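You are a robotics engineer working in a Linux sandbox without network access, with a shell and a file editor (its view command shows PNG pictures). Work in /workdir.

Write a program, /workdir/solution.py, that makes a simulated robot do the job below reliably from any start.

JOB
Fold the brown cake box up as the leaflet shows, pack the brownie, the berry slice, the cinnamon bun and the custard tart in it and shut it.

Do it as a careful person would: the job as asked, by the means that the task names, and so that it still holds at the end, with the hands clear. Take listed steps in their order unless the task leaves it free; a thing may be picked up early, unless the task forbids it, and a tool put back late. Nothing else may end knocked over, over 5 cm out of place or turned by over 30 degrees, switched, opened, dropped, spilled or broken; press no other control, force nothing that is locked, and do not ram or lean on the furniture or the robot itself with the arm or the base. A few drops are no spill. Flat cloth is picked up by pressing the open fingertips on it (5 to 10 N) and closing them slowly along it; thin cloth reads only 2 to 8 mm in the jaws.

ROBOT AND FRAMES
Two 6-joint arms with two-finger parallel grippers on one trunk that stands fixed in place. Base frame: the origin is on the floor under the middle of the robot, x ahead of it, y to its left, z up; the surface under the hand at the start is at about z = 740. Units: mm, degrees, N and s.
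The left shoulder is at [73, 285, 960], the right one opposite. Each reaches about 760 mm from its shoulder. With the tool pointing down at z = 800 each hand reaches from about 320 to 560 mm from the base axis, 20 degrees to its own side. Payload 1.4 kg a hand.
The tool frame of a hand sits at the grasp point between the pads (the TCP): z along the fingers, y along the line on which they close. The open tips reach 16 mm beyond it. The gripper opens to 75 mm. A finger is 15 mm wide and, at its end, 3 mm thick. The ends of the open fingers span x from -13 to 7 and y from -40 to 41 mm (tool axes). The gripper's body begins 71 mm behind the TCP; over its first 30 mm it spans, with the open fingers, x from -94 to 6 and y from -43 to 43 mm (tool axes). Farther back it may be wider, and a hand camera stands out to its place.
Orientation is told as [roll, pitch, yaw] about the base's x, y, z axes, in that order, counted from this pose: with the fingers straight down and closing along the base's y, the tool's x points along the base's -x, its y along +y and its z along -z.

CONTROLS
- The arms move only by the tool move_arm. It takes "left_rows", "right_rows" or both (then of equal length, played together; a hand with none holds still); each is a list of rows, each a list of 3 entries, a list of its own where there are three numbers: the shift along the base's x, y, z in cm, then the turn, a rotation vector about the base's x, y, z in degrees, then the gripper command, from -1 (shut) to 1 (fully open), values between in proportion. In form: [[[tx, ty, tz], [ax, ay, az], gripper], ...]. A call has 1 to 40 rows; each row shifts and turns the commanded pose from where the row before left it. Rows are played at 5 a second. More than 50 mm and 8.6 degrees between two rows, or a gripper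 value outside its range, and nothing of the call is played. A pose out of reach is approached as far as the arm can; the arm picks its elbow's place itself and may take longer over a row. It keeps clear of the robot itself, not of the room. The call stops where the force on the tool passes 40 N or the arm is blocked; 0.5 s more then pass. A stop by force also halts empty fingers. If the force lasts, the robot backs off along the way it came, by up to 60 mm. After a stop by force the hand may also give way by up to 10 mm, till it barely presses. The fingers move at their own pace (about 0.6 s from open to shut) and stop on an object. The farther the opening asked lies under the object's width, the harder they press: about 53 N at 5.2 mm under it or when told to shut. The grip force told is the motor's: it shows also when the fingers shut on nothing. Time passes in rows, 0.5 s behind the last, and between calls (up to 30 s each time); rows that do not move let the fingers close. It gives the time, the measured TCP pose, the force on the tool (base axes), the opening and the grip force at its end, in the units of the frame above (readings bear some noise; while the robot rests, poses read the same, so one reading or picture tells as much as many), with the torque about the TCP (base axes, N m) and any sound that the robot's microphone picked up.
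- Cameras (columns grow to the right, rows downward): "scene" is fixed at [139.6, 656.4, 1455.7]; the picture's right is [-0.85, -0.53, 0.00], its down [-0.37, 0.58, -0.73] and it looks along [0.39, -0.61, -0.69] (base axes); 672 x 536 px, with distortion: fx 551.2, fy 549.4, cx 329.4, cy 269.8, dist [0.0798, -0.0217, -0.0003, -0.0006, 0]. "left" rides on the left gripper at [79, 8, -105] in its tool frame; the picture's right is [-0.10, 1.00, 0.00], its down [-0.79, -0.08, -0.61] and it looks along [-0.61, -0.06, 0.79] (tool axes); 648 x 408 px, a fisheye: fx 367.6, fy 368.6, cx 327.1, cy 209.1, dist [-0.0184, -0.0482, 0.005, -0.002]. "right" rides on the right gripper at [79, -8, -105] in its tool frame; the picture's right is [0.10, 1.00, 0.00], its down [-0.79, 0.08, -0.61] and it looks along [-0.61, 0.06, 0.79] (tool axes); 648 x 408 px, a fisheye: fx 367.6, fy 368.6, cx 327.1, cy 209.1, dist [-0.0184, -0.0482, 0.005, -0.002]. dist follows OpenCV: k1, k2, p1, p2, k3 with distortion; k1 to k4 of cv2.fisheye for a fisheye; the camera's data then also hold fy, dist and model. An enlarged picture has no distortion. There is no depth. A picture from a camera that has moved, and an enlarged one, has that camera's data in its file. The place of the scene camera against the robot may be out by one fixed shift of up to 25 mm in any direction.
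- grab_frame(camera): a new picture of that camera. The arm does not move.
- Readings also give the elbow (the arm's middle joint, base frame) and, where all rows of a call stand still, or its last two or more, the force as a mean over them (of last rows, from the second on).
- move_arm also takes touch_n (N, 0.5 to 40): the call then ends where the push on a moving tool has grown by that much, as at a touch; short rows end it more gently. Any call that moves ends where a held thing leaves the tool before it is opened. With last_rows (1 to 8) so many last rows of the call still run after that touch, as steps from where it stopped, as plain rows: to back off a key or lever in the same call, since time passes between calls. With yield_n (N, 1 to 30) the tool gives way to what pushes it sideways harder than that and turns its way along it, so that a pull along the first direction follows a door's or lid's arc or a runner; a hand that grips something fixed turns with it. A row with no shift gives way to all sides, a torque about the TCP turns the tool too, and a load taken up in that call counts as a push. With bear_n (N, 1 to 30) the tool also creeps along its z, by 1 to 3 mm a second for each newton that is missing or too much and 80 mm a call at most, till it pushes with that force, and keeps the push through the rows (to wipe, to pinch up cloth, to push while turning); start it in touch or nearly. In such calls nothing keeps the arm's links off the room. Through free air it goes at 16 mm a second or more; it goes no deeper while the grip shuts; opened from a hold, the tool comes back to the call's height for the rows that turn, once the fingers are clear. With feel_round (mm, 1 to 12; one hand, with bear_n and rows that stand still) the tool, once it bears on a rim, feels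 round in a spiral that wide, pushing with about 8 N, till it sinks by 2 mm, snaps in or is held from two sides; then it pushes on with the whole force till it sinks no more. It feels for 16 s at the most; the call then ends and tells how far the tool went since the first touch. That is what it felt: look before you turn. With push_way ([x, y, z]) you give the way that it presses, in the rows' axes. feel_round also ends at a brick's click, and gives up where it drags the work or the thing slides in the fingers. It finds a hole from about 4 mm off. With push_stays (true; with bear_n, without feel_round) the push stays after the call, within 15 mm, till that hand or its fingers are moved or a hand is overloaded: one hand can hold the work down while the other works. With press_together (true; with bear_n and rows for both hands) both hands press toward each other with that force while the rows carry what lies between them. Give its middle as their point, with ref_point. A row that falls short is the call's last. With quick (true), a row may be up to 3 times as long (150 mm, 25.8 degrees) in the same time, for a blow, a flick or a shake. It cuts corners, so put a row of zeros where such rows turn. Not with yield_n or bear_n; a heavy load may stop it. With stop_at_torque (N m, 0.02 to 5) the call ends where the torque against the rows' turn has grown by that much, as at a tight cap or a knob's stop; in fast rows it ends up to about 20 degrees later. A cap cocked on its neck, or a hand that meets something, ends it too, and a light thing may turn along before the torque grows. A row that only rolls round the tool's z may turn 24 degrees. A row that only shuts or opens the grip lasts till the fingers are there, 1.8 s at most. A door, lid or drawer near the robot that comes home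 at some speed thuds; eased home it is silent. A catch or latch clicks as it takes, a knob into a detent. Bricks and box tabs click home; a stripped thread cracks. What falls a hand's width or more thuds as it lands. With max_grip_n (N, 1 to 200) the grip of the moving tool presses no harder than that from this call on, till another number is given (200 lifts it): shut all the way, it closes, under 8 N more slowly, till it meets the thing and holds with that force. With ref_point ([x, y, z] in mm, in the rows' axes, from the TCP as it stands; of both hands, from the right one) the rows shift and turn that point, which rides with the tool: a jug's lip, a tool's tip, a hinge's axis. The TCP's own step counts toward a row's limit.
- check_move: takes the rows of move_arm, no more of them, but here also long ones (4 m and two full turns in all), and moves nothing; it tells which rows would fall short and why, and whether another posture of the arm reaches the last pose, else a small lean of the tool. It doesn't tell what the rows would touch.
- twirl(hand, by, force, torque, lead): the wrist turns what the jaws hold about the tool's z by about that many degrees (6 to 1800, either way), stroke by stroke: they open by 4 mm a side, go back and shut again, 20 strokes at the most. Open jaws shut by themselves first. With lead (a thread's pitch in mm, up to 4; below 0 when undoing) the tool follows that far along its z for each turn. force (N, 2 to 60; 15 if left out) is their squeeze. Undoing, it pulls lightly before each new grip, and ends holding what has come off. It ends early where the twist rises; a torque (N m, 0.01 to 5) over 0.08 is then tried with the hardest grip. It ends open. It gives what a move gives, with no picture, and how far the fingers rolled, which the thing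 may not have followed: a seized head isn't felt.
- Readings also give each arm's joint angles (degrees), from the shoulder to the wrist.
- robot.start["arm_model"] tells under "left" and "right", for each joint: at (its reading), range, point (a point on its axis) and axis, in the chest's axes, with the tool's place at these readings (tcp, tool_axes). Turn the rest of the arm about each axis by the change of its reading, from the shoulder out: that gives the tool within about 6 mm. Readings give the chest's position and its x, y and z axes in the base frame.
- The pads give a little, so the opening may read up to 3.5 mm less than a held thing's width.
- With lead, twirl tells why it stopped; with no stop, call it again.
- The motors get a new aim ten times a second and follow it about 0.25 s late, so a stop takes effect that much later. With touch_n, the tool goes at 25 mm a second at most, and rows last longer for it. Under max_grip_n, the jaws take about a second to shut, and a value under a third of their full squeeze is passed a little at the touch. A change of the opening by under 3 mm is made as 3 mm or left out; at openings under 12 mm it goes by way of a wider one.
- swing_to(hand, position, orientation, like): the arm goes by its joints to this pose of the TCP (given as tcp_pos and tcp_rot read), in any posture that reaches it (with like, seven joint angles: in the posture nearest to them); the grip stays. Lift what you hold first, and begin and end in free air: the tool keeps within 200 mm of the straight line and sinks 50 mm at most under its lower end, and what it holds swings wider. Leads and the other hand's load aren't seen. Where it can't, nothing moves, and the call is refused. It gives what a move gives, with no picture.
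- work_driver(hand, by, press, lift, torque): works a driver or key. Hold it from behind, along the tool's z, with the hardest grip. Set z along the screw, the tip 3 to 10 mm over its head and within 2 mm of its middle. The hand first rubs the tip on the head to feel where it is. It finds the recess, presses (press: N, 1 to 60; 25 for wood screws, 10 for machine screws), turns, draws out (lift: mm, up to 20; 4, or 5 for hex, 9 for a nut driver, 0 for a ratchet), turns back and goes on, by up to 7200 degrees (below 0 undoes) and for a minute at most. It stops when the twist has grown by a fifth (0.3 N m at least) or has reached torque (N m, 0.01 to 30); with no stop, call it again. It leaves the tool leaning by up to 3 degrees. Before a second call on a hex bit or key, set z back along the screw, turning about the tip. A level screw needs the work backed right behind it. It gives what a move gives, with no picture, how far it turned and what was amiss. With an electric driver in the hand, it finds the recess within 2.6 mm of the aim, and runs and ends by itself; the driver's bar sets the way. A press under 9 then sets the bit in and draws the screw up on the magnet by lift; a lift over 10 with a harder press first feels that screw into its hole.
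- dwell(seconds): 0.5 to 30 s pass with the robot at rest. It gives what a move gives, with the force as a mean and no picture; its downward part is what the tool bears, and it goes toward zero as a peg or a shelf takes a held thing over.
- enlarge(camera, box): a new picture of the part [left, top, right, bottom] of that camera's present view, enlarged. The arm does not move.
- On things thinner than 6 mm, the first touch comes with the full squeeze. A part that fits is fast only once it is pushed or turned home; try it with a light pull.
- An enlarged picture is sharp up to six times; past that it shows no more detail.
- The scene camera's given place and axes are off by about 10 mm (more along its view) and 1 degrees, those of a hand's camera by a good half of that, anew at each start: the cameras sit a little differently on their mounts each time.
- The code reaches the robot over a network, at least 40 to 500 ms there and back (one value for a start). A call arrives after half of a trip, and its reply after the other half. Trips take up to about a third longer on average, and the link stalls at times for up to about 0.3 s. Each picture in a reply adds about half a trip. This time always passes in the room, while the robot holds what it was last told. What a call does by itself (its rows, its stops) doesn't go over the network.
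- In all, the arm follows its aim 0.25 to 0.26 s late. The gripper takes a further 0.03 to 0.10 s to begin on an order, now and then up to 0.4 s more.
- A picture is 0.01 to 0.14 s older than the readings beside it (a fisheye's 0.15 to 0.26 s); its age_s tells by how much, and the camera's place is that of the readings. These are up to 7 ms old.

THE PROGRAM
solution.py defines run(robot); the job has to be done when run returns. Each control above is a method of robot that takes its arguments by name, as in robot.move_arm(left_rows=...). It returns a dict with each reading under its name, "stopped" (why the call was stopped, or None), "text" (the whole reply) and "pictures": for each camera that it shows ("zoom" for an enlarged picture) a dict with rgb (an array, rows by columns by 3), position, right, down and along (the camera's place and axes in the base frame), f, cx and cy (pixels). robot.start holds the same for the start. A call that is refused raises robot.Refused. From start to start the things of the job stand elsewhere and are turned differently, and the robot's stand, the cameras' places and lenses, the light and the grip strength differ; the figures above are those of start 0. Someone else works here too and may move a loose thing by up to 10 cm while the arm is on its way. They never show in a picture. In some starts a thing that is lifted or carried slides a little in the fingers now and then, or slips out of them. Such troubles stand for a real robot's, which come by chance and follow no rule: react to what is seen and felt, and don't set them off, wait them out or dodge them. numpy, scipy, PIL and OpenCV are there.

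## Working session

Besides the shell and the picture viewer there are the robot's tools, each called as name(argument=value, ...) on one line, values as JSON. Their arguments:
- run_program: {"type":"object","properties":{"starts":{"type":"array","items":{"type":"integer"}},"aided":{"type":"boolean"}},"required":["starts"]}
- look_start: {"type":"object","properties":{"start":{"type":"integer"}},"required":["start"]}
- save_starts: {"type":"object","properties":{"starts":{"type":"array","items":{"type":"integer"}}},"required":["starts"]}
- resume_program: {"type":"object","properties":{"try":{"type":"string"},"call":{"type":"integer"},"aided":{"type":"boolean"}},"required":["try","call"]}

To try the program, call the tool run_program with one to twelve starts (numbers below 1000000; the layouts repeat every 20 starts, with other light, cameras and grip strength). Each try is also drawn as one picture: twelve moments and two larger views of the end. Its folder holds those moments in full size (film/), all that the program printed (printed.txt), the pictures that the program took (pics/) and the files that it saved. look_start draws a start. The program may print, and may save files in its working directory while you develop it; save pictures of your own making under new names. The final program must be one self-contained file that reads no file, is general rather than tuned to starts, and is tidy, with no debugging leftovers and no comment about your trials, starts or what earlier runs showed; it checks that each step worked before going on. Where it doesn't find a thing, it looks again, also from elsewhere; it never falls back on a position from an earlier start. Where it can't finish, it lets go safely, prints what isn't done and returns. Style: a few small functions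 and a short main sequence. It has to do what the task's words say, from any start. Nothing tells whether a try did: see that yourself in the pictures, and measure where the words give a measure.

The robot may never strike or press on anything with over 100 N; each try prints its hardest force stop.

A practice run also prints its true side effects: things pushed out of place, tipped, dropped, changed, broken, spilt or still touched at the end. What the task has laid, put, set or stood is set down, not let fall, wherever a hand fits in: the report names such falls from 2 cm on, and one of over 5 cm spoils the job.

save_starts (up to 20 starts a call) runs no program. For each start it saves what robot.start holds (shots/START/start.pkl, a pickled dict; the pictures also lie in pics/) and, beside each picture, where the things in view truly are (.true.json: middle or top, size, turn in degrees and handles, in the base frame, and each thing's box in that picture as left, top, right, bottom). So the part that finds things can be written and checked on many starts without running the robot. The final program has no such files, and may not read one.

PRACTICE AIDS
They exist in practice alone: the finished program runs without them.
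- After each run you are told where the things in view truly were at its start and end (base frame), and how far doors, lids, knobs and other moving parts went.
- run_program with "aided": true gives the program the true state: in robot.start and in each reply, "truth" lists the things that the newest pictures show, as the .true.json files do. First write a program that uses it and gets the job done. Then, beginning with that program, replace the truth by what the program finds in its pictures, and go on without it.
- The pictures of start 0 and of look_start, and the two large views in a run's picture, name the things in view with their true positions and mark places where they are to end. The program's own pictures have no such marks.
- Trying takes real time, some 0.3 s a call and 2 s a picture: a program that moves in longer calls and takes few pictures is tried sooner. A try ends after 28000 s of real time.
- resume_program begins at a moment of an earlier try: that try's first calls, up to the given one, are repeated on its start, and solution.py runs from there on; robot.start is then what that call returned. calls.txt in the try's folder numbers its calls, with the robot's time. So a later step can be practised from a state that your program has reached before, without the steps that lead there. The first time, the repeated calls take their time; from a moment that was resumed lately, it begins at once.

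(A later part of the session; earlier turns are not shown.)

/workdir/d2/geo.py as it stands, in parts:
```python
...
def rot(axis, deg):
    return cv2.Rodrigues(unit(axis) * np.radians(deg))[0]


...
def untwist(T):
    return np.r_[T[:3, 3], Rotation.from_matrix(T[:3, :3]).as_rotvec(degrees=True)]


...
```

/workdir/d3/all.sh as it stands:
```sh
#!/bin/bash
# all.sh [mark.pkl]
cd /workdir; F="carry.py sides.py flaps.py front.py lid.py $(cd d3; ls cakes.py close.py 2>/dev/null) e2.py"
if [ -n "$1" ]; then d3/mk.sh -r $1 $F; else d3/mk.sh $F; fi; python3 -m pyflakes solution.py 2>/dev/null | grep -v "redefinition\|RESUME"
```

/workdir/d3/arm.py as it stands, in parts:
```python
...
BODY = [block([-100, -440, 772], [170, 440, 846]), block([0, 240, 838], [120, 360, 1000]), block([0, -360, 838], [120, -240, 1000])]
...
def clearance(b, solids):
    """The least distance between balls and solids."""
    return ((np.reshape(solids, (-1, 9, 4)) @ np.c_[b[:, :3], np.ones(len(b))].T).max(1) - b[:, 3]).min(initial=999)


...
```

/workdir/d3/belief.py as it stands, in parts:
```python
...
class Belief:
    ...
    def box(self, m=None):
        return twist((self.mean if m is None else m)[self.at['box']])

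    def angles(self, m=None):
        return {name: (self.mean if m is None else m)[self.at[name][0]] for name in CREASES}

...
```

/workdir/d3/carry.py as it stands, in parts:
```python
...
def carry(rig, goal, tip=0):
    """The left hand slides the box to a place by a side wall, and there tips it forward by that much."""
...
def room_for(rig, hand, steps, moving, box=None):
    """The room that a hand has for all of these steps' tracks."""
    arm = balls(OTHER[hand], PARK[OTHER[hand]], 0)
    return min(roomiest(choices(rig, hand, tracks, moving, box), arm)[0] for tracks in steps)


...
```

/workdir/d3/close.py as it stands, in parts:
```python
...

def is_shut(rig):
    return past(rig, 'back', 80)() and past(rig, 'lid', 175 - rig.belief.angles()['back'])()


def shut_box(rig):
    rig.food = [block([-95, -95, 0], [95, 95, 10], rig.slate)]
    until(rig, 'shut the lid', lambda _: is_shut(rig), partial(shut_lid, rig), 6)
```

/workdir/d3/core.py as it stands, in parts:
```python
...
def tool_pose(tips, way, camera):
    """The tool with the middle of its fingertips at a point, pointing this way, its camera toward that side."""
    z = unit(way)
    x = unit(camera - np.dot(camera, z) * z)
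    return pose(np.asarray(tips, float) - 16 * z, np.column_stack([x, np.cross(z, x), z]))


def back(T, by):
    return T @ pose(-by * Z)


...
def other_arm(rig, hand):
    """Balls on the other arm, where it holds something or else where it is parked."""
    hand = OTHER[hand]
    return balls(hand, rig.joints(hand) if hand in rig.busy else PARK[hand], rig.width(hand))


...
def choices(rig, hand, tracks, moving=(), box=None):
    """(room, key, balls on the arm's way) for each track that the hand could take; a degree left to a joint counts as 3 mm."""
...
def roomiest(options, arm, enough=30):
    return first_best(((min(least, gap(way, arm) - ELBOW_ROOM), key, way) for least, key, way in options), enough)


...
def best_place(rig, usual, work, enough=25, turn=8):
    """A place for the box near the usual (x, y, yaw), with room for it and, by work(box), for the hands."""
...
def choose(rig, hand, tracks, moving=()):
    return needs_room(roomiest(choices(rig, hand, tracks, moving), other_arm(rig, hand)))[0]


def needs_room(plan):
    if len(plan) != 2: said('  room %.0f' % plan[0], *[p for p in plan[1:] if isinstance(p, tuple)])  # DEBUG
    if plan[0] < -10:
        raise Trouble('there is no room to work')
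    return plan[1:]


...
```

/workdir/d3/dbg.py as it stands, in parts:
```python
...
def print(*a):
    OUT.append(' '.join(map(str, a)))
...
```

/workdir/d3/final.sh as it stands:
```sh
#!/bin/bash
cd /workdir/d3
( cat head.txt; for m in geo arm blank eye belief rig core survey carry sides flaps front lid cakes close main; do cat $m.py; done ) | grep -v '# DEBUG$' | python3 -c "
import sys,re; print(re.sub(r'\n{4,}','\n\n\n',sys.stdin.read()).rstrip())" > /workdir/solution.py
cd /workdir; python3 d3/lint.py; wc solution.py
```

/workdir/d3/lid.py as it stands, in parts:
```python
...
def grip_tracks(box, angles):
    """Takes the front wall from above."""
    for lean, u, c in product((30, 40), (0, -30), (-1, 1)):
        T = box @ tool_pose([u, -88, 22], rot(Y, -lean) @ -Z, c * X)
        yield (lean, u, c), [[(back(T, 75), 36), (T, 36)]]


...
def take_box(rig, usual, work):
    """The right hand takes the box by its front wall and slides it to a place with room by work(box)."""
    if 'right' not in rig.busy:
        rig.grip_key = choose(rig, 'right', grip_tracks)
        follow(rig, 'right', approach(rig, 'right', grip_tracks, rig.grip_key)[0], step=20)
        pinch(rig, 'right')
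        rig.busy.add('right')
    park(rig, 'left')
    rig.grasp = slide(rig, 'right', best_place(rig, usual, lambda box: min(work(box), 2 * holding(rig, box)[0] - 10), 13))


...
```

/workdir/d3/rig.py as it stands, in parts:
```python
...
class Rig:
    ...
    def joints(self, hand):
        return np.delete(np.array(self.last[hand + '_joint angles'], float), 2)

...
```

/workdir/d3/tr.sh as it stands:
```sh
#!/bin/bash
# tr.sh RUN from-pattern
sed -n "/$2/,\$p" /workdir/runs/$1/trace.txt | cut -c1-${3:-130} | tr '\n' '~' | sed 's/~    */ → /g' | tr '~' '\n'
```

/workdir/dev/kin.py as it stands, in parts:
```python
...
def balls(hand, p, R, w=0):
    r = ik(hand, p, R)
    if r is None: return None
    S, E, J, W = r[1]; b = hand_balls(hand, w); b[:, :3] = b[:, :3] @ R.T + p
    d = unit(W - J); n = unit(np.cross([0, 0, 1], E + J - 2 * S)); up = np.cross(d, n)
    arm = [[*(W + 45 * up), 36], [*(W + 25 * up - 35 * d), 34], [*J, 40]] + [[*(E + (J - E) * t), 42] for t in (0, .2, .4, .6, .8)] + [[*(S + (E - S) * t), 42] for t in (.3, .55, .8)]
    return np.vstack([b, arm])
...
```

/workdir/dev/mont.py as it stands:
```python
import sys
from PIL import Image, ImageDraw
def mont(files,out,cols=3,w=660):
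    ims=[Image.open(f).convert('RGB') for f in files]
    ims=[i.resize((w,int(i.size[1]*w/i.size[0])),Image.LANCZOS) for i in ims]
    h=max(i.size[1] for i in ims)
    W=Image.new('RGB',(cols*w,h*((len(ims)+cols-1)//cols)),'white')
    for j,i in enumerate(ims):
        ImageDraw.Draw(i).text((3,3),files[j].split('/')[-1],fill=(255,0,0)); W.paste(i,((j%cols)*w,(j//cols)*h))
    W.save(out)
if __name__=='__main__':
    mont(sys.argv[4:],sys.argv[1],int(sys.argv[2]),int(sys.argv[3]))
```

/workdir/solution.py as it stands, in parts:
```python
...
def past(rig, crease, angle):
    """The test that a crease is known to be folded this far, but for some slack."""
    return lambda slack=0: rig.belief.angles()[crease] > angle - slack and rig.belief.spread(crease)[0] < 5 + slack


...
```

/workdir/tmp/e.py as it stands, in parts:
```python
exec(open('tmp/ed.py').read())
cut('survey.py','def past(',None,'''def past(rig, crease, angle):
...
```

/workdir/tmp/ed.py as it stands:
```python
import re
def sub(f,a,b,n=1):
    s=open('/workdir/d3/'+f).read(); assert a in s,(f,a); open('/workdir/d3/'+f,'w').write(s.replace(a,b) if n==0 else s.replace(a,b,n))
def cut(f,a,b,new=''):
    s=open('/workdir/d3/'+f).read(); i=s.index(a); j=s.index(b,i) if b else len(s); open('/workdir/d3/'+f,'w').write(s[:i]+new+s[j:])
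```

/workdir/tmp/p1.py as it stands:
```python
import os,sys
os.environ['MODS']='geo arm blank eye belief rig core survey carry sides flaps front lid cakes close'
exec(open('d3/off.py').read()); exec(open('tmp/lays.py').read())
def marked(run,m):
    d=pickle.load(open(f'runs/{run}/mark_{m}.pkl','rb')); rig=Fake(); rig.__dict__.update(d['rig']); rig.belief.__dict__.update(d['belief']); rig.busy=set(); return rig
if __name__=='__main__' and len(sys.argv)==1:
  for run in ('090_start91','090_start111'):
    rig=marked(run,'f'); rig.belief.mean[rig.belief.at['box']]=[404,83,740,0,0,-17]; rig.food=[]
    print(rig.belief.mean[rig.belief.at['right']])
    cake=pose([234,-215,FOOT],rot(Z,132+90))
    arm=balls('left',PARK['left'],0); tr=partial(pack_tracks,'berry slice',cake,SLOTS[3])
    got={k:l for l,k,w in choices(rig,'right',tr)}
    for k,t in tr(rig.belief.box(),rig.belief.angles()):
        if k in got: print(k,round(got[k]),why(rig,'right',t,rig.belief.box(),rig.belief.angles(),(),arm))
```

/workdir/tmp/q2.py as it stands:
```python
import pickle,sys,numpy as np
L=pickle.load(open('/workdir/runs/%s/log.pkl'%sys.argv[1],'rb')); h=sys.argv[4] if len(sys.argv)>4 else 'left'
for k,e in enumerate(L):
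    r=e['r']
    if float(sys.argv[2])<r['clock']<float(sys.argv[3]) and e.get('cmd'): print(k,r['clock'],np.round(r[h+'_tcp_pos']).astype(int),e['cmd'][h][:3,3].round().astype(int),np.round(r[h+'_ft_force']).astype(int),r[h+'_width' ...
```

```bash
cd /workdir && cat > tmp/g1.py <<'EOF'
import glob
exec(open('tmp/p1.py').read().split("if __name__")[0])
def gt(box, angles):
    for lean, u, c in product((30, 40, 20), (0, -30, 30, 55), (-1, 1)):
        T = box @ tool_pose([u, -88, 22], rot(Y, -lean) @ -Z, c * X)
        yield (lean, u, c), [[(back(T, 75), 36), (T, 36)]]
for f in sorted(glob.glob('runs/09[01]_*/mark_d.pkl')):
    run=f.split('/')[1]; rig=marked(run,'d'); box=rig.belief.box(); tr=dict(gt(box,None)); out=[]
    for l,k,w in choices(rig,'right',gt):
        q=rig.belief.joints('right',tr[k][0][1][0]); out.append('%d,%d,%d:%d/%d'%(*k,l,clearance(balls('right',q,36)[:-3],BODY)))
    print(run[9:],untwist(box)[[0,1,5]].round(),*out[:8])
EOF
python3 tmp/g1.py
```

```text
110 [379. 161.   5.] 30,0,-1:14/70 30,-30,-1:14/40 30,30,-1:14/82 30,55,-1:14/74 40,0,-1:6/60 40,-30,-1:-9/30 40,30,-1:0/91 40,55,-1:-27/85
111 [374. 169.   5.] 30,0,-1:14/57 30,-30,-1:14/27 30,30,-1:14/79 30,55,-1:14/81 40,0,-1:2/48 40,-30,-1:-6/18 40,30,-1:-1/78 40,55,-1:-27/82
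115 [373. 169.  -3.] 30,0,-1:13/55 30,0,1:-6/41 30,-30,-1:13/25 30,-30,1:-30/14 30,30,-1:13/80 30,30,1:-10/71 30,55,-1:13/80 40,0,-1:-3/45
116 [382. 170.   5.] 30,0,-1:13/68 30,-30,-1:13/38 30,30,-1:13/76 30,55,-1:13/78 40,0,-1:11/58 40,-30,-1:-8/28 40,30,-1:-2/88 40,55,-1:-27/77
66 [357. 246.  13.] 30,0,-1:14/62 30,-30,-1:14/33 30,30,-1:14/92 40,0,-1:3/52 40,-30,-1:-6/23 40,30,-1:0/82 40,55,-1:-27/106 20,0,-1:11/76
75 [370. 172.  -3.] 30,0,-1:15/52 30,0,1:-1/38 30,-30,-1:13/22 30,-30,1:-35/11 30,30,-1:15/81 30,30,1:-11/68 30,55,-1:15/81 40,0,-1:-3/43
76 [378. 168.   5.] 30,0,-1:13/61 30,-30,-1:13/31 30,30,-1:13/78 30,55,-1:13/78 40,0,-1:6/51 40,-30,-1:-6/21 40,30,-1:-2/80 40,55,-1:-27/81
78 [375. 170.  -3.] 30,0,-1:13/44 30,0,1:-4/34 30,-30,-1:13/14 30,-30,1:-32/5 30,30,-1:13/73 30,30,1:-10/64 30,55,-1:13/81 40,0,-1:-5/34
91 [393. 221.  20.] 30,0,-1:12/101 30,-30,-1:12/82 30,30,-1:12/110 40,0,-1:13/93 40,-30,-1:13/73 40,30,-1:0/99 40,55,-1:-28/105 20,-30,-1:12/95
120 [373. 167.   4.] 30,0,-1:14/49 30,0,1:-4/37 30,-30,-1:14/20 30,-30,1:-32/9 30,30,-1:14/79 30,55,-1:14/80 40,0,-1:0/40 40,0,1:-23/15
121 [375. 178.   7.] 30,0,-1:14/69 30,-30,-1:14/39 30,30,-1:14/77 30,55,-1:14/80 40,0,-1:6/59 40,-30,-1:-6/29 40,30,-1:0/88 40,55,-1:-27/76
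122 [375. 171.   6.] 30,0,-1:14/65 30,-30,-1:14/36 30,30,-1:14/76 30,55,-1:14/78 40,0,-1:5/56 40,-30,-1:-6/26 40,30,-1:0/85 40,55,-1:-27/79
123 [383. 180.   6.] 30,0,-1:12/81 30,-30,-1:12/54 30,30,-1:12/79 30,55,-1:12/82 40,0,-1:12/74 40,-30,-1:-6/43 40,30,-1:0/81 40,55,-1:-28/78
124 [377. 219.   4.] 30,0,-1:13/57 30,-30,-1:13/27 30,30,-1:13/86 30,55,-1:13/111 40,0,-1:3/47 40,-30,-1:-6/17 40,30,-1:-2/76 40,55,-1:-28/101
125 [375. 169.  -2.] 30,0,-1:13/48 30,0,1:0/36 30,-30,-1:13/18 30,-30,1:-35/7 30,30,-1:13/78 30,55,-1:13/81 40,0,-1:-6/38 40,0,1:-27/14
128 [378. 166.  -3.] 30,0,-1:13/51 30,0,1:-5/42 30,-30,-1:13/21 30,-30,1:-31/13 30,30,-1:13/80 30,55,-1:13/77 40,0,-1:-6/41 40,0,1:-22/22
129 [386. 172.   6.] 30,0,-1:13/76 30,-30,-1:13/47 30,30,-1:13/75 30,55,-1:13/78 40,0,-1:13/66 40,-30,-1:-6/37 40,30,-1:0/85 40,55,-1:-27/74
131 [373. 171.   5.] 30,0,-1:14/57 30,-30,-1:14/27 30,30,-1:14/80 30,55,-1:14/82 40,0,-1:2/48 40,-30,-1:-6/18 40,30,-1:0/78 40,55,-1:-27/82
134 [375. 171.   5.] 30,0,-1:14/54 30,-30,-1:14/24 30,30,-1:14/79 30,55,-1:14/80 40,0,-1:4/44 40,-30,-1:-7/14 40,30,-1:0/74 40,55,-1:-27/82
137 [338. 198. -10.] 30,0,-1:1/1 30,0,1:-8/-5 30,-30,-1:-28/-27 30,-30,1:-37/-34 30,30,-1:14/30 30,30,1:-10/23 30,55,-1:14/54 30,55,1:-9/47
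139 [382. 173.   6.] 30,0,-1:13/81 30,-30,-1:13/51 30,30,-1:13/79 30,55,-1:13/82 40,0,-1:13/71 40,-30,-1:-5/42 40,30,-1:0/85 40,55,-1:-28/78
```

```bash
cd /workdir && python3 - <<'EOF'
exec(open('tmp/ed.py').read())
sub('lid.py',"product((30, 40), (0, -30), (-1, 1))","product((30, 40), (0, 30, -30, 55), (-1, 1))")
sub('lid.py',"""        rig.grip_key = choose(rig, 'right', grip_tracks)
""","""        if room_for(rig, 'right', [grip_tracks], ()) < 0:
            carry(rig, best_place(rig, usual, partial(room_for, rig, 'right', [grip_tracks], ()), 10))
        rig.grip_key = needs_room(roomiest(choices(rig, 'right', grip_tracks), other_arm(rig, 'right'), 10))[0]
""")
EOF
for r in runs/091_start*; do echo -n "$r "; d3/tr.sh ${r#runs/} "mark d" | sed -n 2p; done; d3/tr.sh 091_start120 "mark g" 330;  d3/tr.sh 091_start125 "mark g" 330;  d3/tr.sh 091_start129 "mark g" 330
```

```text
runs/091_start120   room 15 (30, 0, -1)
runs/091_start121   room 14 (30, -30, -1)
runs/091_start122   room 15 (30, -30, -1)
runs/091_start123   room 12 (40, 0, -1)
runs/091_start124   room 13 (30, -30, -1)
runs/091_start125   room 13 (30, 0, -1)
runs/091_start128   room 13 (30, 0, -1)
runs/091_start129   room 13 (40, 0, -1)
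runs/091_start131   room 15 (30, -30, -1)
runs/091_start134   room 15 (30, -30, -1)
runs/091_start137   room 1 (30, 0, -1)
runs/091_start139   room 13 (40, 0, -1)
== mark g call 611 1244s T[371 96 741 -26.0 ]
  room 13 (0, 1, 35) (0, 1, 20) → | L85,31 1 R2,31 -2: 40/50/60 | L-1,39 -6 R3,30 -4: 90/57/60 | L-2,39 -4 R4,29 -4: 90/75/60 TILT1 | L6,42 0 R3,30 -1: 86/77/60 → rim=82/86 inner=98/93 back=87/86 lid=76/77 ear++=85/89 
  ! 1289 ['stopped in row 4: the force at 43 N'] → | L4,42 -3 R-15,89 -5: 86/80/80 | L10,41 -6 R-23,88 -11: 86/80/80 | L15,47 0 R-16,79 -1: 86/80/66 | L12,45 -8 R-15,61 -11: 88/85/57 | L5,43 -1 R3,65 1: 90/83/56 | L0,44 -2 R12,82 2: 90/86/39 | L56,117 0 R-33,29 0: 86/82/71 | L56,117 0 R-32,2 0: 87/82/71
  v661 left 56/142 B[387 99 736.1 -25.7 front=89 rim=82 inner=98 back=75 lid=78 tuck=71 side-=89 ear--=90 ear-+=86 wing-=96 side+=89 ear+-=90 ear++=85 wing+=96] T[390 143 741 -25.0 back=52 ear++=86 lid=55] → inner=99/93 back=51/52 lid=56/55 tuck=71/60 
  room 12 (30, 0, -1)
  place room 13 [370. 130.   5.]
  room 18 (0, 1, 5) (0, -1, 35) → | L83,30 2 R2,30 0: 52/53/60 | L-2,37 -6 R4,29 -5: 90/57/60 | L-2,38 -4 R4,28 -6: 90/77/60 TILT1 | L3,39 0 R3,29 -1: 89/76/60 → inner=99/94 back=91/89 lid=73/76 tuck=67/60 ear++=85/90  → | L2,40 -3 R-15,86 -5: 86/79/91 | L3,40 -4 R-30,83 -4: 86/77/128 | L4,41 -6 R-27,65 -4: 86/82/122 | L2,42 -6 R-23,58 -3: 88/83/119 | L3,41 -1 R8,61 1: 87/85/92 | L3,41 -1 R17,79 1: 87/89/90 | L61,119 1 R-34,49 -1: 87/95/85 | L61,119 0 R-34,49 -4: 87/95/85 → inner=99/94 back=87/88 lid=92/94 tuck=72/85 ear++=85/90 
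== mark h call 681 1431s T[360 140 741 5.0 back=88 ear-+=90 ear++=90 lid=94 tuck=85]
== mark g call 569 1250s T[375 85 741 -18.0 ]
  room 12 (0, 1, 35) (0, -1, 5) → | L84,29 1 R5,31 -1: 40/52/60 | L-4,39 -5 R5,31 -3: 90/57/59 | L-5,39 -3 R5,31 -3: 90/74/59 | L1,42 0 R5,31 -3: 86/77/59 → back=87/86 lid=76/77  → | L0,42 -2 R-12,87 -5: 86/80/82 | L4,41 -5 R-20,83 -6: 86/79/100 | L3,41 -4 R-19,66 -6: 87/84/105 | L2,41 -5 R-15,60 -5: 88/86/98 | L4,42 0 R10,63 1: 87/87/91 | L3,43 0 R18,80 0: 87/91/89 | L59,118 0 R-29,47 -1: 88/94/85 | L59,118 0 R-29,47 -1: 88/94/85 → lid=78/94 tuck=72/85 ?lid  → | L85,29 0 R1,30 0: 88/94/85 | L0,36 -6 R3,28 -4: 90/92/89 | L-1,40 -5 R3,28 -4: 90/92/89 TILT1 | L5,40 0 R2,29 -2: 88/94/85 → lid=90/94 tuck=72/85  → | L0,41 0 R-22,91 0: 88/94/85 | L-4,42 0 R-41,92 0: 88/94/85 | L-7,42 -1 R-41,77 -1: 88/94/85 | L-7,41 0 R-36,70 0: 88/94/85 | L2,40 0 R7,63 0: 88/94/85 | L3,40 0 R17,79 1: 88/94/85 | L61,119 0 R-31,49 -1: 88/94/85 | L61,119 0 R-31,49 -1: 88/94/85 → lid=97/94 tuck=72/85 
== mark h call 637 1431s T[373 81 741 -17.0 back=88 side+=90 ear++=90 lid=94 tuck=85]
== mark g call 554 1111s T[404 86 741 -18.0 ]
  room 12 (0, 1, 35) (0, -1, 5) → | L83,29 2 R1,31 -1: 40/52/60 | L-4,37 -5 R2,30 -3: 90/57/60 | L-4,39 -4 R2,30 -3: 90/78/60 TILT1 | L2,40 0 R2,30 -1: 89/78/60 → back=89/88 lid=78/78  → | L0,41 0 R-13,86 -2: 86/79/85 | L0,41 -5 R-20,80 -7: 86/80/111 | L1,40 -3 R-20,66 -6: 87/84/111 | L2,40 -4 R-16,61 -3: 87/86/99 | L4,40 -1 R11,61 0: 87/86/91 | L3,40 0 R20,77 0: 87/90/89 | L59,117 1 R-27,48 0: 87/94/85 | L59,118 0 R-28,48 -1: 87/95/85 → lid=78/94 tuck=72/85 ?lid  → | L87,30 2 R3,30 -2: 88/94/85 | L0,38 -7 R4,29 -4: 90/92/89 | L0,39 -5 R5,28 -4: 90/92/89 | L7,39 0 R4,29 -2: 89/93/87 → lid=89/94 tuck=71/87  → | L0,42 0 R-21,89 0: 88/94/85 | L-4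,43 -1 R-42,91 0: 88/94/85 | L-7,43 -1 R-42,78 0: 88/94/85 | L-7,42 0 R-37,71 -1: 88/94/85 | L1,40 0 R7,61 0: 88/94/85 | L2,40 0 R17,78 1: 88/94/85 | L60,118 0 R-30,49 -1: 88/94/85 | L60,118 0 R-30,49 0: 88/94/85 → lid=97/94 tuck=72/85 
== mark h call 620 1271s T[400 79 741 -20.0 back=88 lid=94 tuck=85]
```

```bash
cd /workdir && python3 tmp/q2.py 091_start120 1280 1305 left; python3 tmp/q2.py 091_start120 1280 1305 right; sed -n '/^def inspect/,$p' d3/survey.py; grep -n "def until" -A32 d3/*.py | cut -d- -f3- | head -60
```

```text
641 1280.8 [401 165 804] [397 163 803] [-1  0  1] 74.9 
643 1282.1 [401 165 804] [397 164 803] [ 1 -1 -1] 74.9 
644 1284.6 [401 165 804] [397 164 803] [0 0 0] 74.9 
645 1286.2 [400 164 804] [391 158 804] [1 3 1] 74.9 
646 1287.6 [403 168 802] [388 155 805] [4 5 1] 74.9 
647 1289.2 [407 169 804] [386 152 800] [-1  0  0] 74.9 stopped in row 4 (right hand): the force on the tool passed its limit at 43 N (the readings are from after the stop); the commanded pose is now the me
648 1291.0 [404 166 798] [387 153 797] [3 8 4] 74.9 
649 1293.5 [398 162 797] [394 161 796] [1 1 2] 74.9 
650 1294.9 [396 157 796] [393 160 792] [0 2 4] 74.9 
651 1297.9 [416 210 881] [421 212 882] [-1 -1 -2] 74.9 
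652 1300.4 [416 210 881] [421 212 882] [ 0  0 -1] 74.9 
653 1304.2 [416 210 881] [421 212 882] [ 0  0 -1] 74.9 
641 1280.8 [306 -35 882] [307 -38 881] [-1  0 -1] 0.0 
643 1282.1 [306 -36 882] [307 -38 881] [-1 -1  0] 0.0 
644 1284.6 [324   2 837] [325   1 836] [-2 -2  0] 0.0 
645 1286.2 [331  16 837] [336  21 840] [-2 -5  2] 0.0 
646 1287.6 [333  23 836] [344  35 841] [ -5 -10   8] 0.0 
647 1289.2 [329  18 827] [343  34 825] [ 0 -2  1] 0.0 stopped in row 4 (right hand): the force on the tool passed its limit at 43 N (the readings are from after the stop); the commanded pose is now the me
648 1291.0 [328  17 809] [340  29 818] [ -5 -10   8] 0.0 
649 1293.5 [325  -3 812] [321  -8 811] [1 2 0] 0.0 
650 1294.9 [322 -12 829] [317 -17 827] [ 1  2 -1] 0.0 
651 1297.9 [322 -12 829] [317 -17 827] [ 1  1 -1] 0.0 
652 1300.4 [342  35 847] [340  33 845] [-1 -2  1] 0.0 
653 1304.2 [342  36 784] [340  33 845] [-1  0  1] 0.0 
def inspect(rig):
    """Looks down on the box, from one side after another, till its place and its creases are known."""
    belief, seen = rig.belief, False
    on_lid = set(belief.unsure()) & set(family('back')) or belief.angles()['lid'] > 15
    for view in ((130, 0), (130, 50), (100, -50)) if on_lid else ((0, -90), (0, 0), (0, 70)):
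        seen = glance(rig, partial(view_tracks, *view), 55 if on_lid else 30, 0 if seen else 10) or seen
        for crease, angle in belief.angles().items():
            belief.loosen(crease, 8 * (angle > 10 and not seen))
        if seen and not belief.unsure():
            break
    if not seen:
        belief.loosen('box', [60, 60, 0, 0, 0, 15])
        if not any(found for _, found in table_views(rig)):
            raise Trouble('the box is lost')
    compare(belief)  # DEBUG


def past(rig, crease, angle):
    """The test that a crease is known to be folded this far, but for some slack."""
    return lambda slack=0: rig.belief.angles()[crease] > angle - slack and rig.belief.spread(crease)[0] < 5 + slack


def until(rig, task, done, step, tries=5):
    """Tries a step, and looks at the box after each try, till it is done. After the last few tries a little less will do."""
    for attempt in range(tries + 1):
        if done(2 * max(0, attempt + 4 - tries)):
            return
        if attempt == tries:
            raise Trouble(f'could not {task}')
        try:
            step(attempt)
        except Trouble as trouble:
            print(f'Another try to {task}: {trouble}.')
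            let_go(rig)
        with suppress(Trouble):
            inspect(rig)
d3/survey.py:128:def until(rig, task, done, step, tries=5):
    """Tries a step, and looks at the box after each try, till it is done. After the last few tries a little less will do."""
    for attempt in range(tries + 1):
        if done(2 * max(0, attempt + 4 - tries)):
            return
        if attempt == tries:
            raise Trouble(f'could not {task}')
        try:
            step(attempt)
        except Trouble as trouble:
            print(f'Another try to {task}: {trouble}.')
            let_go(rig)
        with suppress(Trouble):
            inspect(rig)
```

```bash
cd /workdir && cat d3/belief.py; sed -n 24,100p d3/survey.py
```

```text
# ---------------------------------------------------------------- what is known

CREASES = [name for name in PANELS if name != 'floor' and name[0] != 'tab']
ARM_ERRORS = np.array([1, 1, 1, 2, 2, 2, 5, 5, 3])  # of the six joints and of the shoulder's place
SLACK = np.array([1.3, 1.3, 1.3, 0.3, 0.3, 0.3])
TABLE = 740.0


class Belief:
    """One Gaussian over the errors of the arms, the box's place and its crease angles."""

    def __init__(self):
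        spreads = {'box': [150, 150, 4, 0.2, 0.2, 30], **{name: [0.05] for name in CREASES}}
        for hand in SIDE:
            spreads[hand], spreads[hand, 'slack'] = ARM_ERRORS, SLACK
        ends = np.cumsum([len(s) for s in spreads.values()])
        self.at = {name: np.arange(end - len(s), end) for (name, s), end in zip(spreads.items(), ends)}
        self.mean, self.cov = np.zeros(ends[-1]), np.diag(np.concatenate(list(spreads.values()))**2)
        self.mean[self.at['box'][:3]] = 380, 120, TABLE

    def box(self, m=None):
        return twist((self.mean if m is None else m)[self.at['box']])

    def angles(self, m=None):
        return {name: (self.mean if m is None else m)[self.at[name][0]] for name in CREASES}

    def spread(self, name):
        return np.sqrt(np.diag(self.cov)[self.at[name]])

    def unsure(self):
        return [name for name in CREASES if self.spread(name)[0] > 5]

    def error(self, hand, q):
        """The matrix that gives, from the mean, how far the tool truly lies from its reading at these joint angles."""
        T, points, axes = chain(hand, q)
        A = np.zeros((6, len(self.mean)))
        shift = np.vstack([np.radians(np.cross(axes, T[:3, 3] - points)), np.eye(3)])
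        A[:, self.at[hand]] = np.hstack([shift @ T[:3, :3], np.vstack([axes, np.zeros((3, 3))]) @ T[:3, :3]]).T
        A[:, self.at[hand, 'slack']] = np.eye(6)
        return A

    def joints(self, hand, T):
        """About the joint readings at which the tool truly has this pose."""
        error = self.mean[self.at[hand]]
        return ik(hand, pose(-error[6:]) @ T) - error[:6]

    def loosen(self, name, spread, keep=1.0):
        i = self.at[name]
        self.mean[i] *= keep
        self.cov[i] *= keep
        self.cov[:, i] *= keep
        self.cov[i, i] += np.square(spread)

    def expect(self, crease, angle, spread):
        self.loosen(crease, spread, keep=0)
        self.mean[self.at[crease]] = angle

    def expect_all(self, guesses):
        for crease, guess in guesses.items():
            self.expect(crease, *guess)

    def places(self, m, camera):
        T = inv(camera(m)) @ self.box(m)
        return {name: T @ place for name, place in folded(self.angles(m)).items()}

    def fit(self, pic, camera, start, reaches, skip=()):
        """Fits the box's edges to a picture; camera(mean) is its pose. Gives mean, covariance, and the edges matched and sought."""
        x, H = start - self.mean, inv(self.cov)
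        for reach in reaches:
            i, goal, n, sought = find_edges(pic, self.places(self.mean + x, camera), reach, skip)

            def residuals(x):
                return ((project(pic, edge_points(self.places(self.mean + x, camera), i)[0]) - goal) * n).sum(1)

            if len(i) < 10:
                return self.mean, self.cov, i[:0], sought
            x, H = solve(residuals, x, inv(self.cov), rounds=1, soft=max(reach / 5, 0.7))
        return self.mean + x, inv(H), i[np.abs(residuals(x)) < 1.2], sought

    def search(self, pic, camera, span):
        """The mean with the box shifted and turned to where its outline best parts brown from not brown."""
        places, view = self.places(self.mean, camera), inv(camera(self.mean))
        P, ways = edge_points(places, slice(None, None, 9))
        P = np.vstack([P + s * unit(np.cross(ways, P)) for s in (-11, 11)])
        card = np.isfinite(cast(places, unit(P))[0])
        P, weight = apply(inv(places['floor']), P), np.where(card, 1 / card.sum(), -0.7 / (~card).sum())
        tint = pic['brown'] / (pic['grey'] + 10)
        score = np.where(pic['clear'], np.where((tint > BROWN) & (tint < 0.9), 1, -1), 0).astype(np.float32)
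        score = np.pad(cv2.GaussianBlur(score, (0, 0), 3), 1)
        shifts = np.stack(np.meshgrid(*[np.arange(-span, span + 1, 10.0)] * 2, [0]), -1).reshape(-1, 3)
        best = (-np.inf, None)
        for turn in range(-48, 49, 4):
            m = self.mean.copy()
            m[self.at['box'][5]] += turn
            fits = sample(score, project(pic, apply(view, apply(self.box(m), P) + shifts[:, None])) + 1) @ weight
            m[self.at['box'][:3]] += shifts[fits.argmax()]
            best = max(best, (fits.max(), m), key=lambda b: b[0])
        return best[1]

    def scan(self, pic, camera, mean, creases, middles, reaches):
        """The mean with these creases at the angles, so far about those middles, that best explain what is brown and how it is shaded."""
        at = [self.at[crease][0] for crease in creases]
        counts = np.minimum(2 * (reaches // 5) + 3, 2 * (350**(1 / len(at)) // 2) + 1)
        tried = np.array(list(product(*[np.linspace(-r, r, int(n)) for r, n in zip(reaches, counts)]))) + middles
        means = np.tile(mean, (len(tried), 1))
        means[:, at] = tried
        options, moving = [self.places(m, camera) for m in means], owned_by(families(creases))
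        uv = np.vstack([project(pic, edge_points(places, moving)[0][::3]) for places in options])
        swept = cv2.fillConvexPoly(np.zeros(pic['grey'].shape, np.uint8), cv2.convexHull(uv.astype(np.int32)), 1)
        rows, cols = np.nonzero(grown(swept, 4) & pic['clear'])
        if len(rows) < 200:
            return mean
        rows, cols = np.random.default_rng(0).permutation(np.c_[rows, cols])[:2500].T
        sight, light = rays(pic, np.c_[cols, rows]), np.log(pic['grey'][rows, cols] + 10)
        brown = pic['brown'][rows, cols] > BROWN * (pic['grey'][rows, cols] + 10)
        costs = 2 * ((tried - self.mean[at])**2 / self.cov[at, at]).sum(1)
        for i, places in enumerate(options):
            far, face = cast(places, sight)
            card = np.isfinite(far)
            shades = [light[card & brown & (face == f)] for f in np.unique(face[card & brown])]
            costs[i] += (card != brown).sum() + sum(np.minimum(np.abs(s - np.median(s)), 0.4).sum() * 2 for s in shades)
        return means[costs.argmin()]

    def update(self, pic, camera, span):
        """Takes in a picture, in which the box may lie that far from where it is expected. False if the box is not found."""
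        self.loosen('box', np.array([1, 1, 0, 0, 0, 0.2]) * span)
        unsure, start = self.unsure(), self.search(pic, camera, span) if span else self.mean
        mean, cov, matched, sought = self.fit(pic, camera, start, (40, 25, 12, 6, 3) if self.spread('box')[0] > 5 else (20, 12, 6, 3), families(unsure))
        if unsure:
            before = {crease: (self.angles()[crease], self.spread(crease)[0]) for crease in unsure}
            for wall in dict.fromkeys(map(wall_of, unsure)):
                group = [crease for crease in unsure if wall_of(crease) == wall]
                middles, spreads = np.transpose([before[crease] for crease in group])
                mean = self.scan(pic, camera, mean, group, middles, 2 * spreads)
                for crease in group * (len(group) > 2):
                    mean = self.scan(pic, camera, mean, [crease], self.angles(mean)[crease], np.array([before[crease][1]]))
            for crease in unsure:
                self.expect(crease, self.angles(mean)[crease], 5)
            mean, cov, matched, sought = self.fit(pic, camera, mean, (12, 7, 4, 3))
        self.mean, self.cov = mean, cov
        for crease in unsure:
            edges = owned_by([member for member in family(crease) if member == crease or member not in unsure])
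            if edges[matched].sum() < max(7, 0.45 * edges[sought].sum()):
                self.expect(crease, *before[crease])
        known = ~owned_by(families(self.unsure()))
        self.score = known[matched].sum(), known[sought].sum()  # DEBUG
        return known[matched].sum() > max(25, 0.5 * known[sought].sum())
def frame_round(points):
    """The frame and the half sizes of the smallest rectangle round points on the table."""
    middle, size, turn = cv2.minAreaRect(points[:, :2].astype(np.float32))
    return pose([*middle, TABLE], rot(Z, turn)), np.array(size) / 2


def leaflet_in(P):
    """The leaflet as a solid: it leans back from the straight edge that it shows to the robot."""
    ways = [rot(Z, a) @ X for a in range(-50, 51)]
    way = max(ways, key=lambda way: np.sum(P @ way < np.percentile(P @ way, 1) + 15))
    frame = pose(TABLE * Z + (np.percentile(P @ way, 1) - 5) * way, np.column_stack([way, np.cross(Z, way), Z]))
    x, y, _ = apply(inv(frame), P).T
    return block([0, y[x < 30].min() - 15, -50], [150, y[x < 30].max() + 15, 290], frame @ pose(R=rot(Y, 15)))


def table_edge_in(light, bare, start):
    """The x, toward the robot from start, where the brightness first changes all along y."""
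    change = cv2.dilate(np.nan_to_num(np.abs(light[2:] - light[:-2])), np.ones((5, 1), np.uint8))
    counted, x = (bare & grown(np.isfinite(light), -2))[1:-1], GRID[1:-1, 0, 0]
    share = ((change > 0.07) & counted).sum(1) / (counted.sum(1) + 40)
    return x[(x < start) & (share > 0.5)].max(initial=GRID[0, 0, 0]) - 5


def furnish(rig, views):
    """Finds the leaflet, the slate and the table's edge in pictures of the table."""
    colours, box = top_view(views, GRID), rig.belief.box()
    light, warmth = np.log(colours.mean(2)), np.log(colours[..., 0] / colours[..., 2])
    local = np.dstack([apply(inv(box), GRID)[..., :2], np.ones(light.shape + (2,))])
    blank = np.any([(local @ planes.T).max(2) < 12 for planes, _, _ in SHAPES.values()], axis=0)
    vivid, dark = grown((np.ptp(colours, axis=2) > 0.3 * colours.max(2)) & ~blank, -2), (light < -0.45) & ~blank
    slates = [p for p in patches(grown(grown(dark | grown(vivid, 3), -4), 4)) if 1500 < p.sum() < 7000 and (p & dark).sum() > 0.3 * p.sum()]
    if not slates:
        raise Trouble('the slate is not found')
    slate = max(slates, key=lambda p: (p & vivid).sum())
    rig.slate, half = frame_round(GRID[slate])
    rig.food = [block([*-half, 0], [*half, 9], rig.slate), block([*(12 - half), 0], [*(half - 12), 35], rig.slate)]
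    paper = grown(grown((light + 4 * warmth > 0.22) & ~blank & ~grown(slate, 5) & (GRID[..., 0] > box[0, 3]), -5), 5)
    paper = max(patches(paper), key=lambda p: (p & vivid).sum(), default=paper)
    if paper.sum() > 500:
        rig.leaflet = [leaflet_in(GRID[paper])]
    rig.table_edge = table_edge_in(light, ~blank & ~grown(slate, 3), box[0, 3] - 40)
    return colours, slate, paper  # DEBUG


def table_views(rig):
    """Goes over the table with the hand cameras; gives each picture with its camera's pose, and whether it showed the box."""
    for hand, x, y, turn in (('left', 370, 260, -90), ('left', 370, 450, -90), ('left', 370, 80, -90), ('right', 370, -80, -75), ('right', 400, -280, 0)):
        if hand not in rig.busy:
            park(rig, OTHER[hand])
            travel(rig, hand, ik(hand, pose([x, y, TABLE + 225], rot(Z, turn) @ DOWN)), 75)
            found = rig.look(hand, shifted=0, spans=(0, 130) if rig.belief.spread('box')[0] < 50 else (250,))
            yield rig.view, found


def survey(rig):
    rig.look('left', spans=(250,))
    views, found = zip(*table_views(rig))
    if not any(found):
        raise Trouble('the box is not found')
    furnish(rig, views)
    print('edge', rig.table_edge, 'slate', untwist(rig.slate)[[0, 1, 5]], len(rig.leaflet), found, bstr(rig.belief))  # DEBUG


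def view_tracks(middle, bearing, box, angles):
    """Looks down past the fingertips at a point of the box; from higher up, the hand has to slant away from its shoulder."""
    at = apply(box, [0, middle, 0])
    axis = np.cross(unit([at[0] - 60, at[1] - 300, 0]), Z)
    for (height, slant), turn in product(((215, 0), (185, 0), (250, 0), (250, 10), (250, 16)), (0, 20, -20, 40, -40)):
        way = box[:3, :3] @ rot(Z, bearing + turn) @ X
        yield (turn, height, slant), [[(hinge(at, axis, slant) @ tool_pose(at + height * (Z - 0.49 * way), -Z, -way), 75)]]


def glance(rig, tracks, enough, shifted):
    """Looks at the box with the left hand's camera from the end of one of these tracks. False if it is not seen."""
    room, key, _ = roomiest(choices(rig, 'left', tracks), other_arm(rig, 'left'), enough)
    with suppress(Trouble):
        if room > 0:
```

```bash
cd /workdir && cat tmp/q3.py; python3 tmp/q3.py 091_start125 1300 1440; python3 tmp/q3.py 091_start129 1160 1280; cat d3/blank.py
```

```text
import pickle,sys,numpy as np
L=pickle.load(open('/workdir/runs/%s/log.pkl'%sys.argv[1],'rb'))
print([(k,round(e['r']['clock']),e['cam'][0],*map(int,e['score'])) for k,e in enumerate(L) if 'pic' in e and float(sys.argv[2])<e['r']['clock']<float(sys.argv[3])])
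[(608, 1328, 'l', 112, 113), (610, 1334, 'l', 110, 110), (612, 1339, 'l', 121, 127), (615, 1348, 'r', 91, 105), (618, 1354, 'l', 59, 59), (628, 1383, 'r', 70, 79), (644, 1426, 'l', 109, 109), (646, 1431, 'l', 130, 144)]
[(593, 1182, 'l', 118, 118), (595, 1186, 'l', 136, 136), (597, 1190, 'l', 129, 131), (600, 1198, 'r', 105, 107), (603, 1204, 'l', 46, 54), (613, 1231, 'r', 66, 72), (629, 1271, 'l', 129, 130)]


# ---------------------------------------------------------------- the box
# The box's frame lies on the table under the middle of its floor: x toward the right side, y toward the lid.

CARD = 3.0


def blank_panels():
    """name: (parent, a point of the crease, the crease's axis, outline) on the flat blank."""
    def both(*half):
        return list(half) + [(-u, v) for u, v in half[::-1]]

    panels = {'floor': (None, None, None, both((86.5, -91.5), (86.5, 91.5))),
              'front': ('floor', (0, -91.5), -X, both((87.9, -142.5), (87.9, -91.5))),
              'rim': ('front', (0, -142.5), -X, both((83.7, -149.5), (83.7, -142.5))),
              'inner': ('rim', (0, -149.5), -X, both((80.9, -198.3), (83.5, -149.5))),
              'back': ('floor', (0, 91.5), X, both((86.6, 91.5), (86.6, 142.8))),
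              'lid': ('back', (0, 142.8), X, both((82.8, 142.8), (82.8, 315.8))),
              'tuck': ('lid', (0, 315.8), X, both((77.3, 315.8), (65.9, 358.5)))}
    ear = [(90, 88.3), (135.8, 88.3), (135.8, 127.3), (125.4, 147), (90, 147)]
    wing = [(82.3, 148.9), (91.7, 151), (100.7, 156.6), (108.6, 166.7), (125.5, 196.6), (125.5, 292.4), (82.3, 309.1)]
    for s in (-1, 1):
        def mirror(outline, t=1):
            return [(s * u, t * v) for u, v in outline][::s * t]

        side = mirror([(86.5, -88.3), (137.7, -88.3), (137.7, 88.3), (86.5, 88.3)])
        panels['side', s] = ('floor', (s * 86.5, 0), -s * Y, side)
        panels['ear', s, -1] = (('side', s), (0, -88.3), -X, mirror(ear, -1))
        panels['ear', s, 1] = (('side', s), (0, 88.3), X, mirror(ear))
        panels['wing', s] = ('lid', (s * 82.3, 0), -s * Y, mirror(wing))
        panels['tab', s] = ('inner', (0, -198.3), -X, mirror([(32.1, -201.3), (63.3, -201.3), (64.8, -198.3), (30.2, -198.3)]))
    return panels


PANELS = blank_panels()


def folded(angles):
    """For each panel the motion that takes it from the flat blank to its place at these crease angles."""
    places = {}
    for name, (parent, at, axis, _) in PANELS.items():
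        places[name] = places[parent] @ hinge([*at, CARD / 2], axis, angles.get(name, 0)) if parent else np.eye(4)
    return places


def panel_shape(outline):
    """A panel's bounding planes, and points and directions along its edges."""
    o = np.array(outline + outline[:1], float)
    out = np.array([unit([b[1] - a[1], a[0] - b[0], 0]) for a, b in zip(o, o[1:])])
    planes = np.vstack([np.c_[out, -(out[:, :2] * o[:-1]).sum(1)], [[0, 0, 1, -CARD]], [[0, 0, -1, 0]] * (9 - len(o))])
    edges = [along(np.c_[o, np.full(len(o), z)], 7) for z in (0, CARD)]
    return planes, np.vstack([e[0] for e in edges]), np.vstack([e[1] for e in edges])


SHAPES = {name: panel_shape(panel[3]) for name, panel in PANELS.items()}
EDGE_OWNER = np.concatenate([[i] * len(shape[1]) for i, shape in enumerate(SHAPES.values())])
EDGE_POINTS, EDGE_WAYS = (np.vstack([shape[k] for shape in SHAPES.values()]) for k in (1, 2))


def cast(places, directions):
    """Distance to the first card that each ray from the origin meets, and a number for the face met."""
    planes = np.array([SHAPES[name][0] @ inv(T) for name, T in places.items()], np.float32)
    slope = np.einsum('nk,pfk->npf', directions.astype(np.float32), planes[..., :3])
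    t = -planes[..., 3] / np.where(np.abs(slope) < 1e-9, 1e-9, slope)
    entries = np.where(slope < 0, t, -np.inf)
    near = entries.max(2)
    near[(near > np.where(slope < 0, np.inf, t).min(2)) | (near < 0)] = np.inf
    n, first = np.arange(len(near)), near.argmin(1)
    return near[n, first], np.round(planes[first, entries[n, first].argmax(1), :3] @ [5, 11, 17])


def edge_points(places, which=slice(None)):
    T = np.array(list(places.values()))[EDGE_OWNER[which]]
    return np.einsum('nij,nj->ni', T[:, :3, :3], EDGE_POINTS[which]) + T[:, :3, 3], np.einsum('nij,nj->ni', T[:, :3, :3], EDGE_WAYS[which])


def family(name):
    """A panel and all that hang on it."""
    return [name] + [n for child, panel in PANELS.items() if panel[0] == name for n in family(child)]


def wall_of(name):
    """The wall that a panel hangs on."""
    return name if PANELS[name][0] == 'floor' else wall_of(PANELS[name][0])


def families(names):
    return [member for name in names for member in family(name)]


def owned_by(names):
    return np.isin(EDGE_OWNER, [list(PANELS).index(name) for name in names])


def visible_edges(pic, places):
    """The edge points that show in a picture: index, pixel, normal, and whether they lie on the box's outline."""
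    P, ways = edge_points(places)
    uv, n = image_normals(pic, P, ways)
    rows, cols = pic['rgb'].shape[:2]
    i = np.flatnonzero((uv > 3).all(1) & (uv < [cols - 4, rows - 4]).all(1) & (P[:, 2] > 0.35 * np.linalg.norm(P, axis=1)))
    i = i[pic['clear'][uv[i, 1].astype(int), uv[i, 0].astype(int)]]
    far = np.linalg.norm(P[i], axis=1)
    i = i[cast(places, P[i] / far[:, None])[0] > far - 0.7]
    if not len(i):
        return i, uv[i], n[i], i > 0
    da, db = (cast(places, rays(pic, uv[i] + s * n[i]))[0] for s in (0.7, -0.7))
    wide = [np.isinf(cast(places, rays(pic, uv[i] + s * n[i]))[0]) for s in (4, -4)]
    outline = (np.isinf(da) & wide[0] & np.isfinite(db)) | (np.isinf(db) & wide[1] & np.isfinite(da))
    n[i[np.isinf(db)]] *= -1
    inside = np.isfinite(da + db) & ~wide[0] & ~wide[1] & (np.abs(np.minimum(da, 1e6) - np.minimum(db, 1e6)) > 8)
    keep = outline | inside
    return i[keep], uv[i[keep]], n[i[keep]], outline[keep]
```

```bash
cd /workdir && python3 dev/mont.py tmp/m.png 3 480 runs/091_start125/v{608,610,612,644,646}_left.jpg runs/091_start129/v{593,595,597,629}_left.jpg
```

```text
(no output)
```

View /workdir/tmp/m.png

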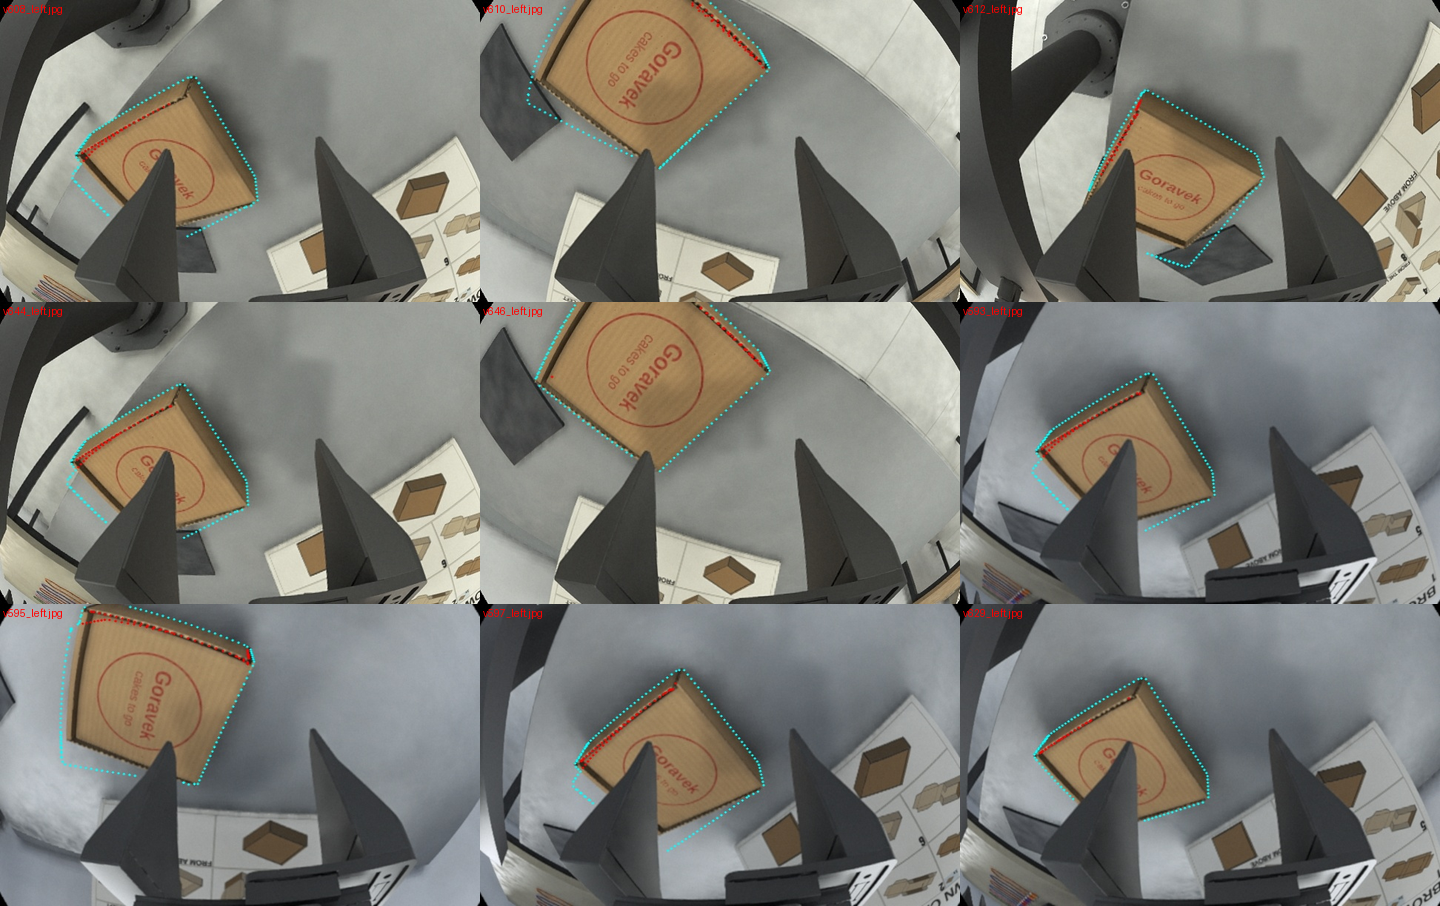

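```bash
cd /workdir && python3 - <<'EOF'
exec(open('tmp/ed.py').read())
sub('belief.py',"""    def error(self, hand, q):""","""    def lid_down(self):
        \"\"\"Whether the lid lies flush with the walls, where it shows no edges of its own.\"\"\"
        return self.angles()['back'] > max(80, 176 - self.angles()['lid'])

    def error(self, hand, q):""")
sub('belief.py',"0.45 * edges[sought].sum()):","0.45 * edges[sought].sum()) and not (crease == 'lid' and self.lid_down()):")
cut('close.py','def is_shut','def shut_box')
sub('close.py',"lambda _: is_shut(rig)","lambda _: past(rig, 'back', 80)() and rig.belief.lid_down()")
EOF
d3/final.sh && cp solution.py tmp/final_try.py && d3/all.sh
```

```text
unused globals: ['panel_shape']
Belief unused members: set()
Trouble unused members: set()
Rig unused members: set()
Stance unused members: set()
long lines: 3 max 170
 1862 12540 92789 solution.py
```

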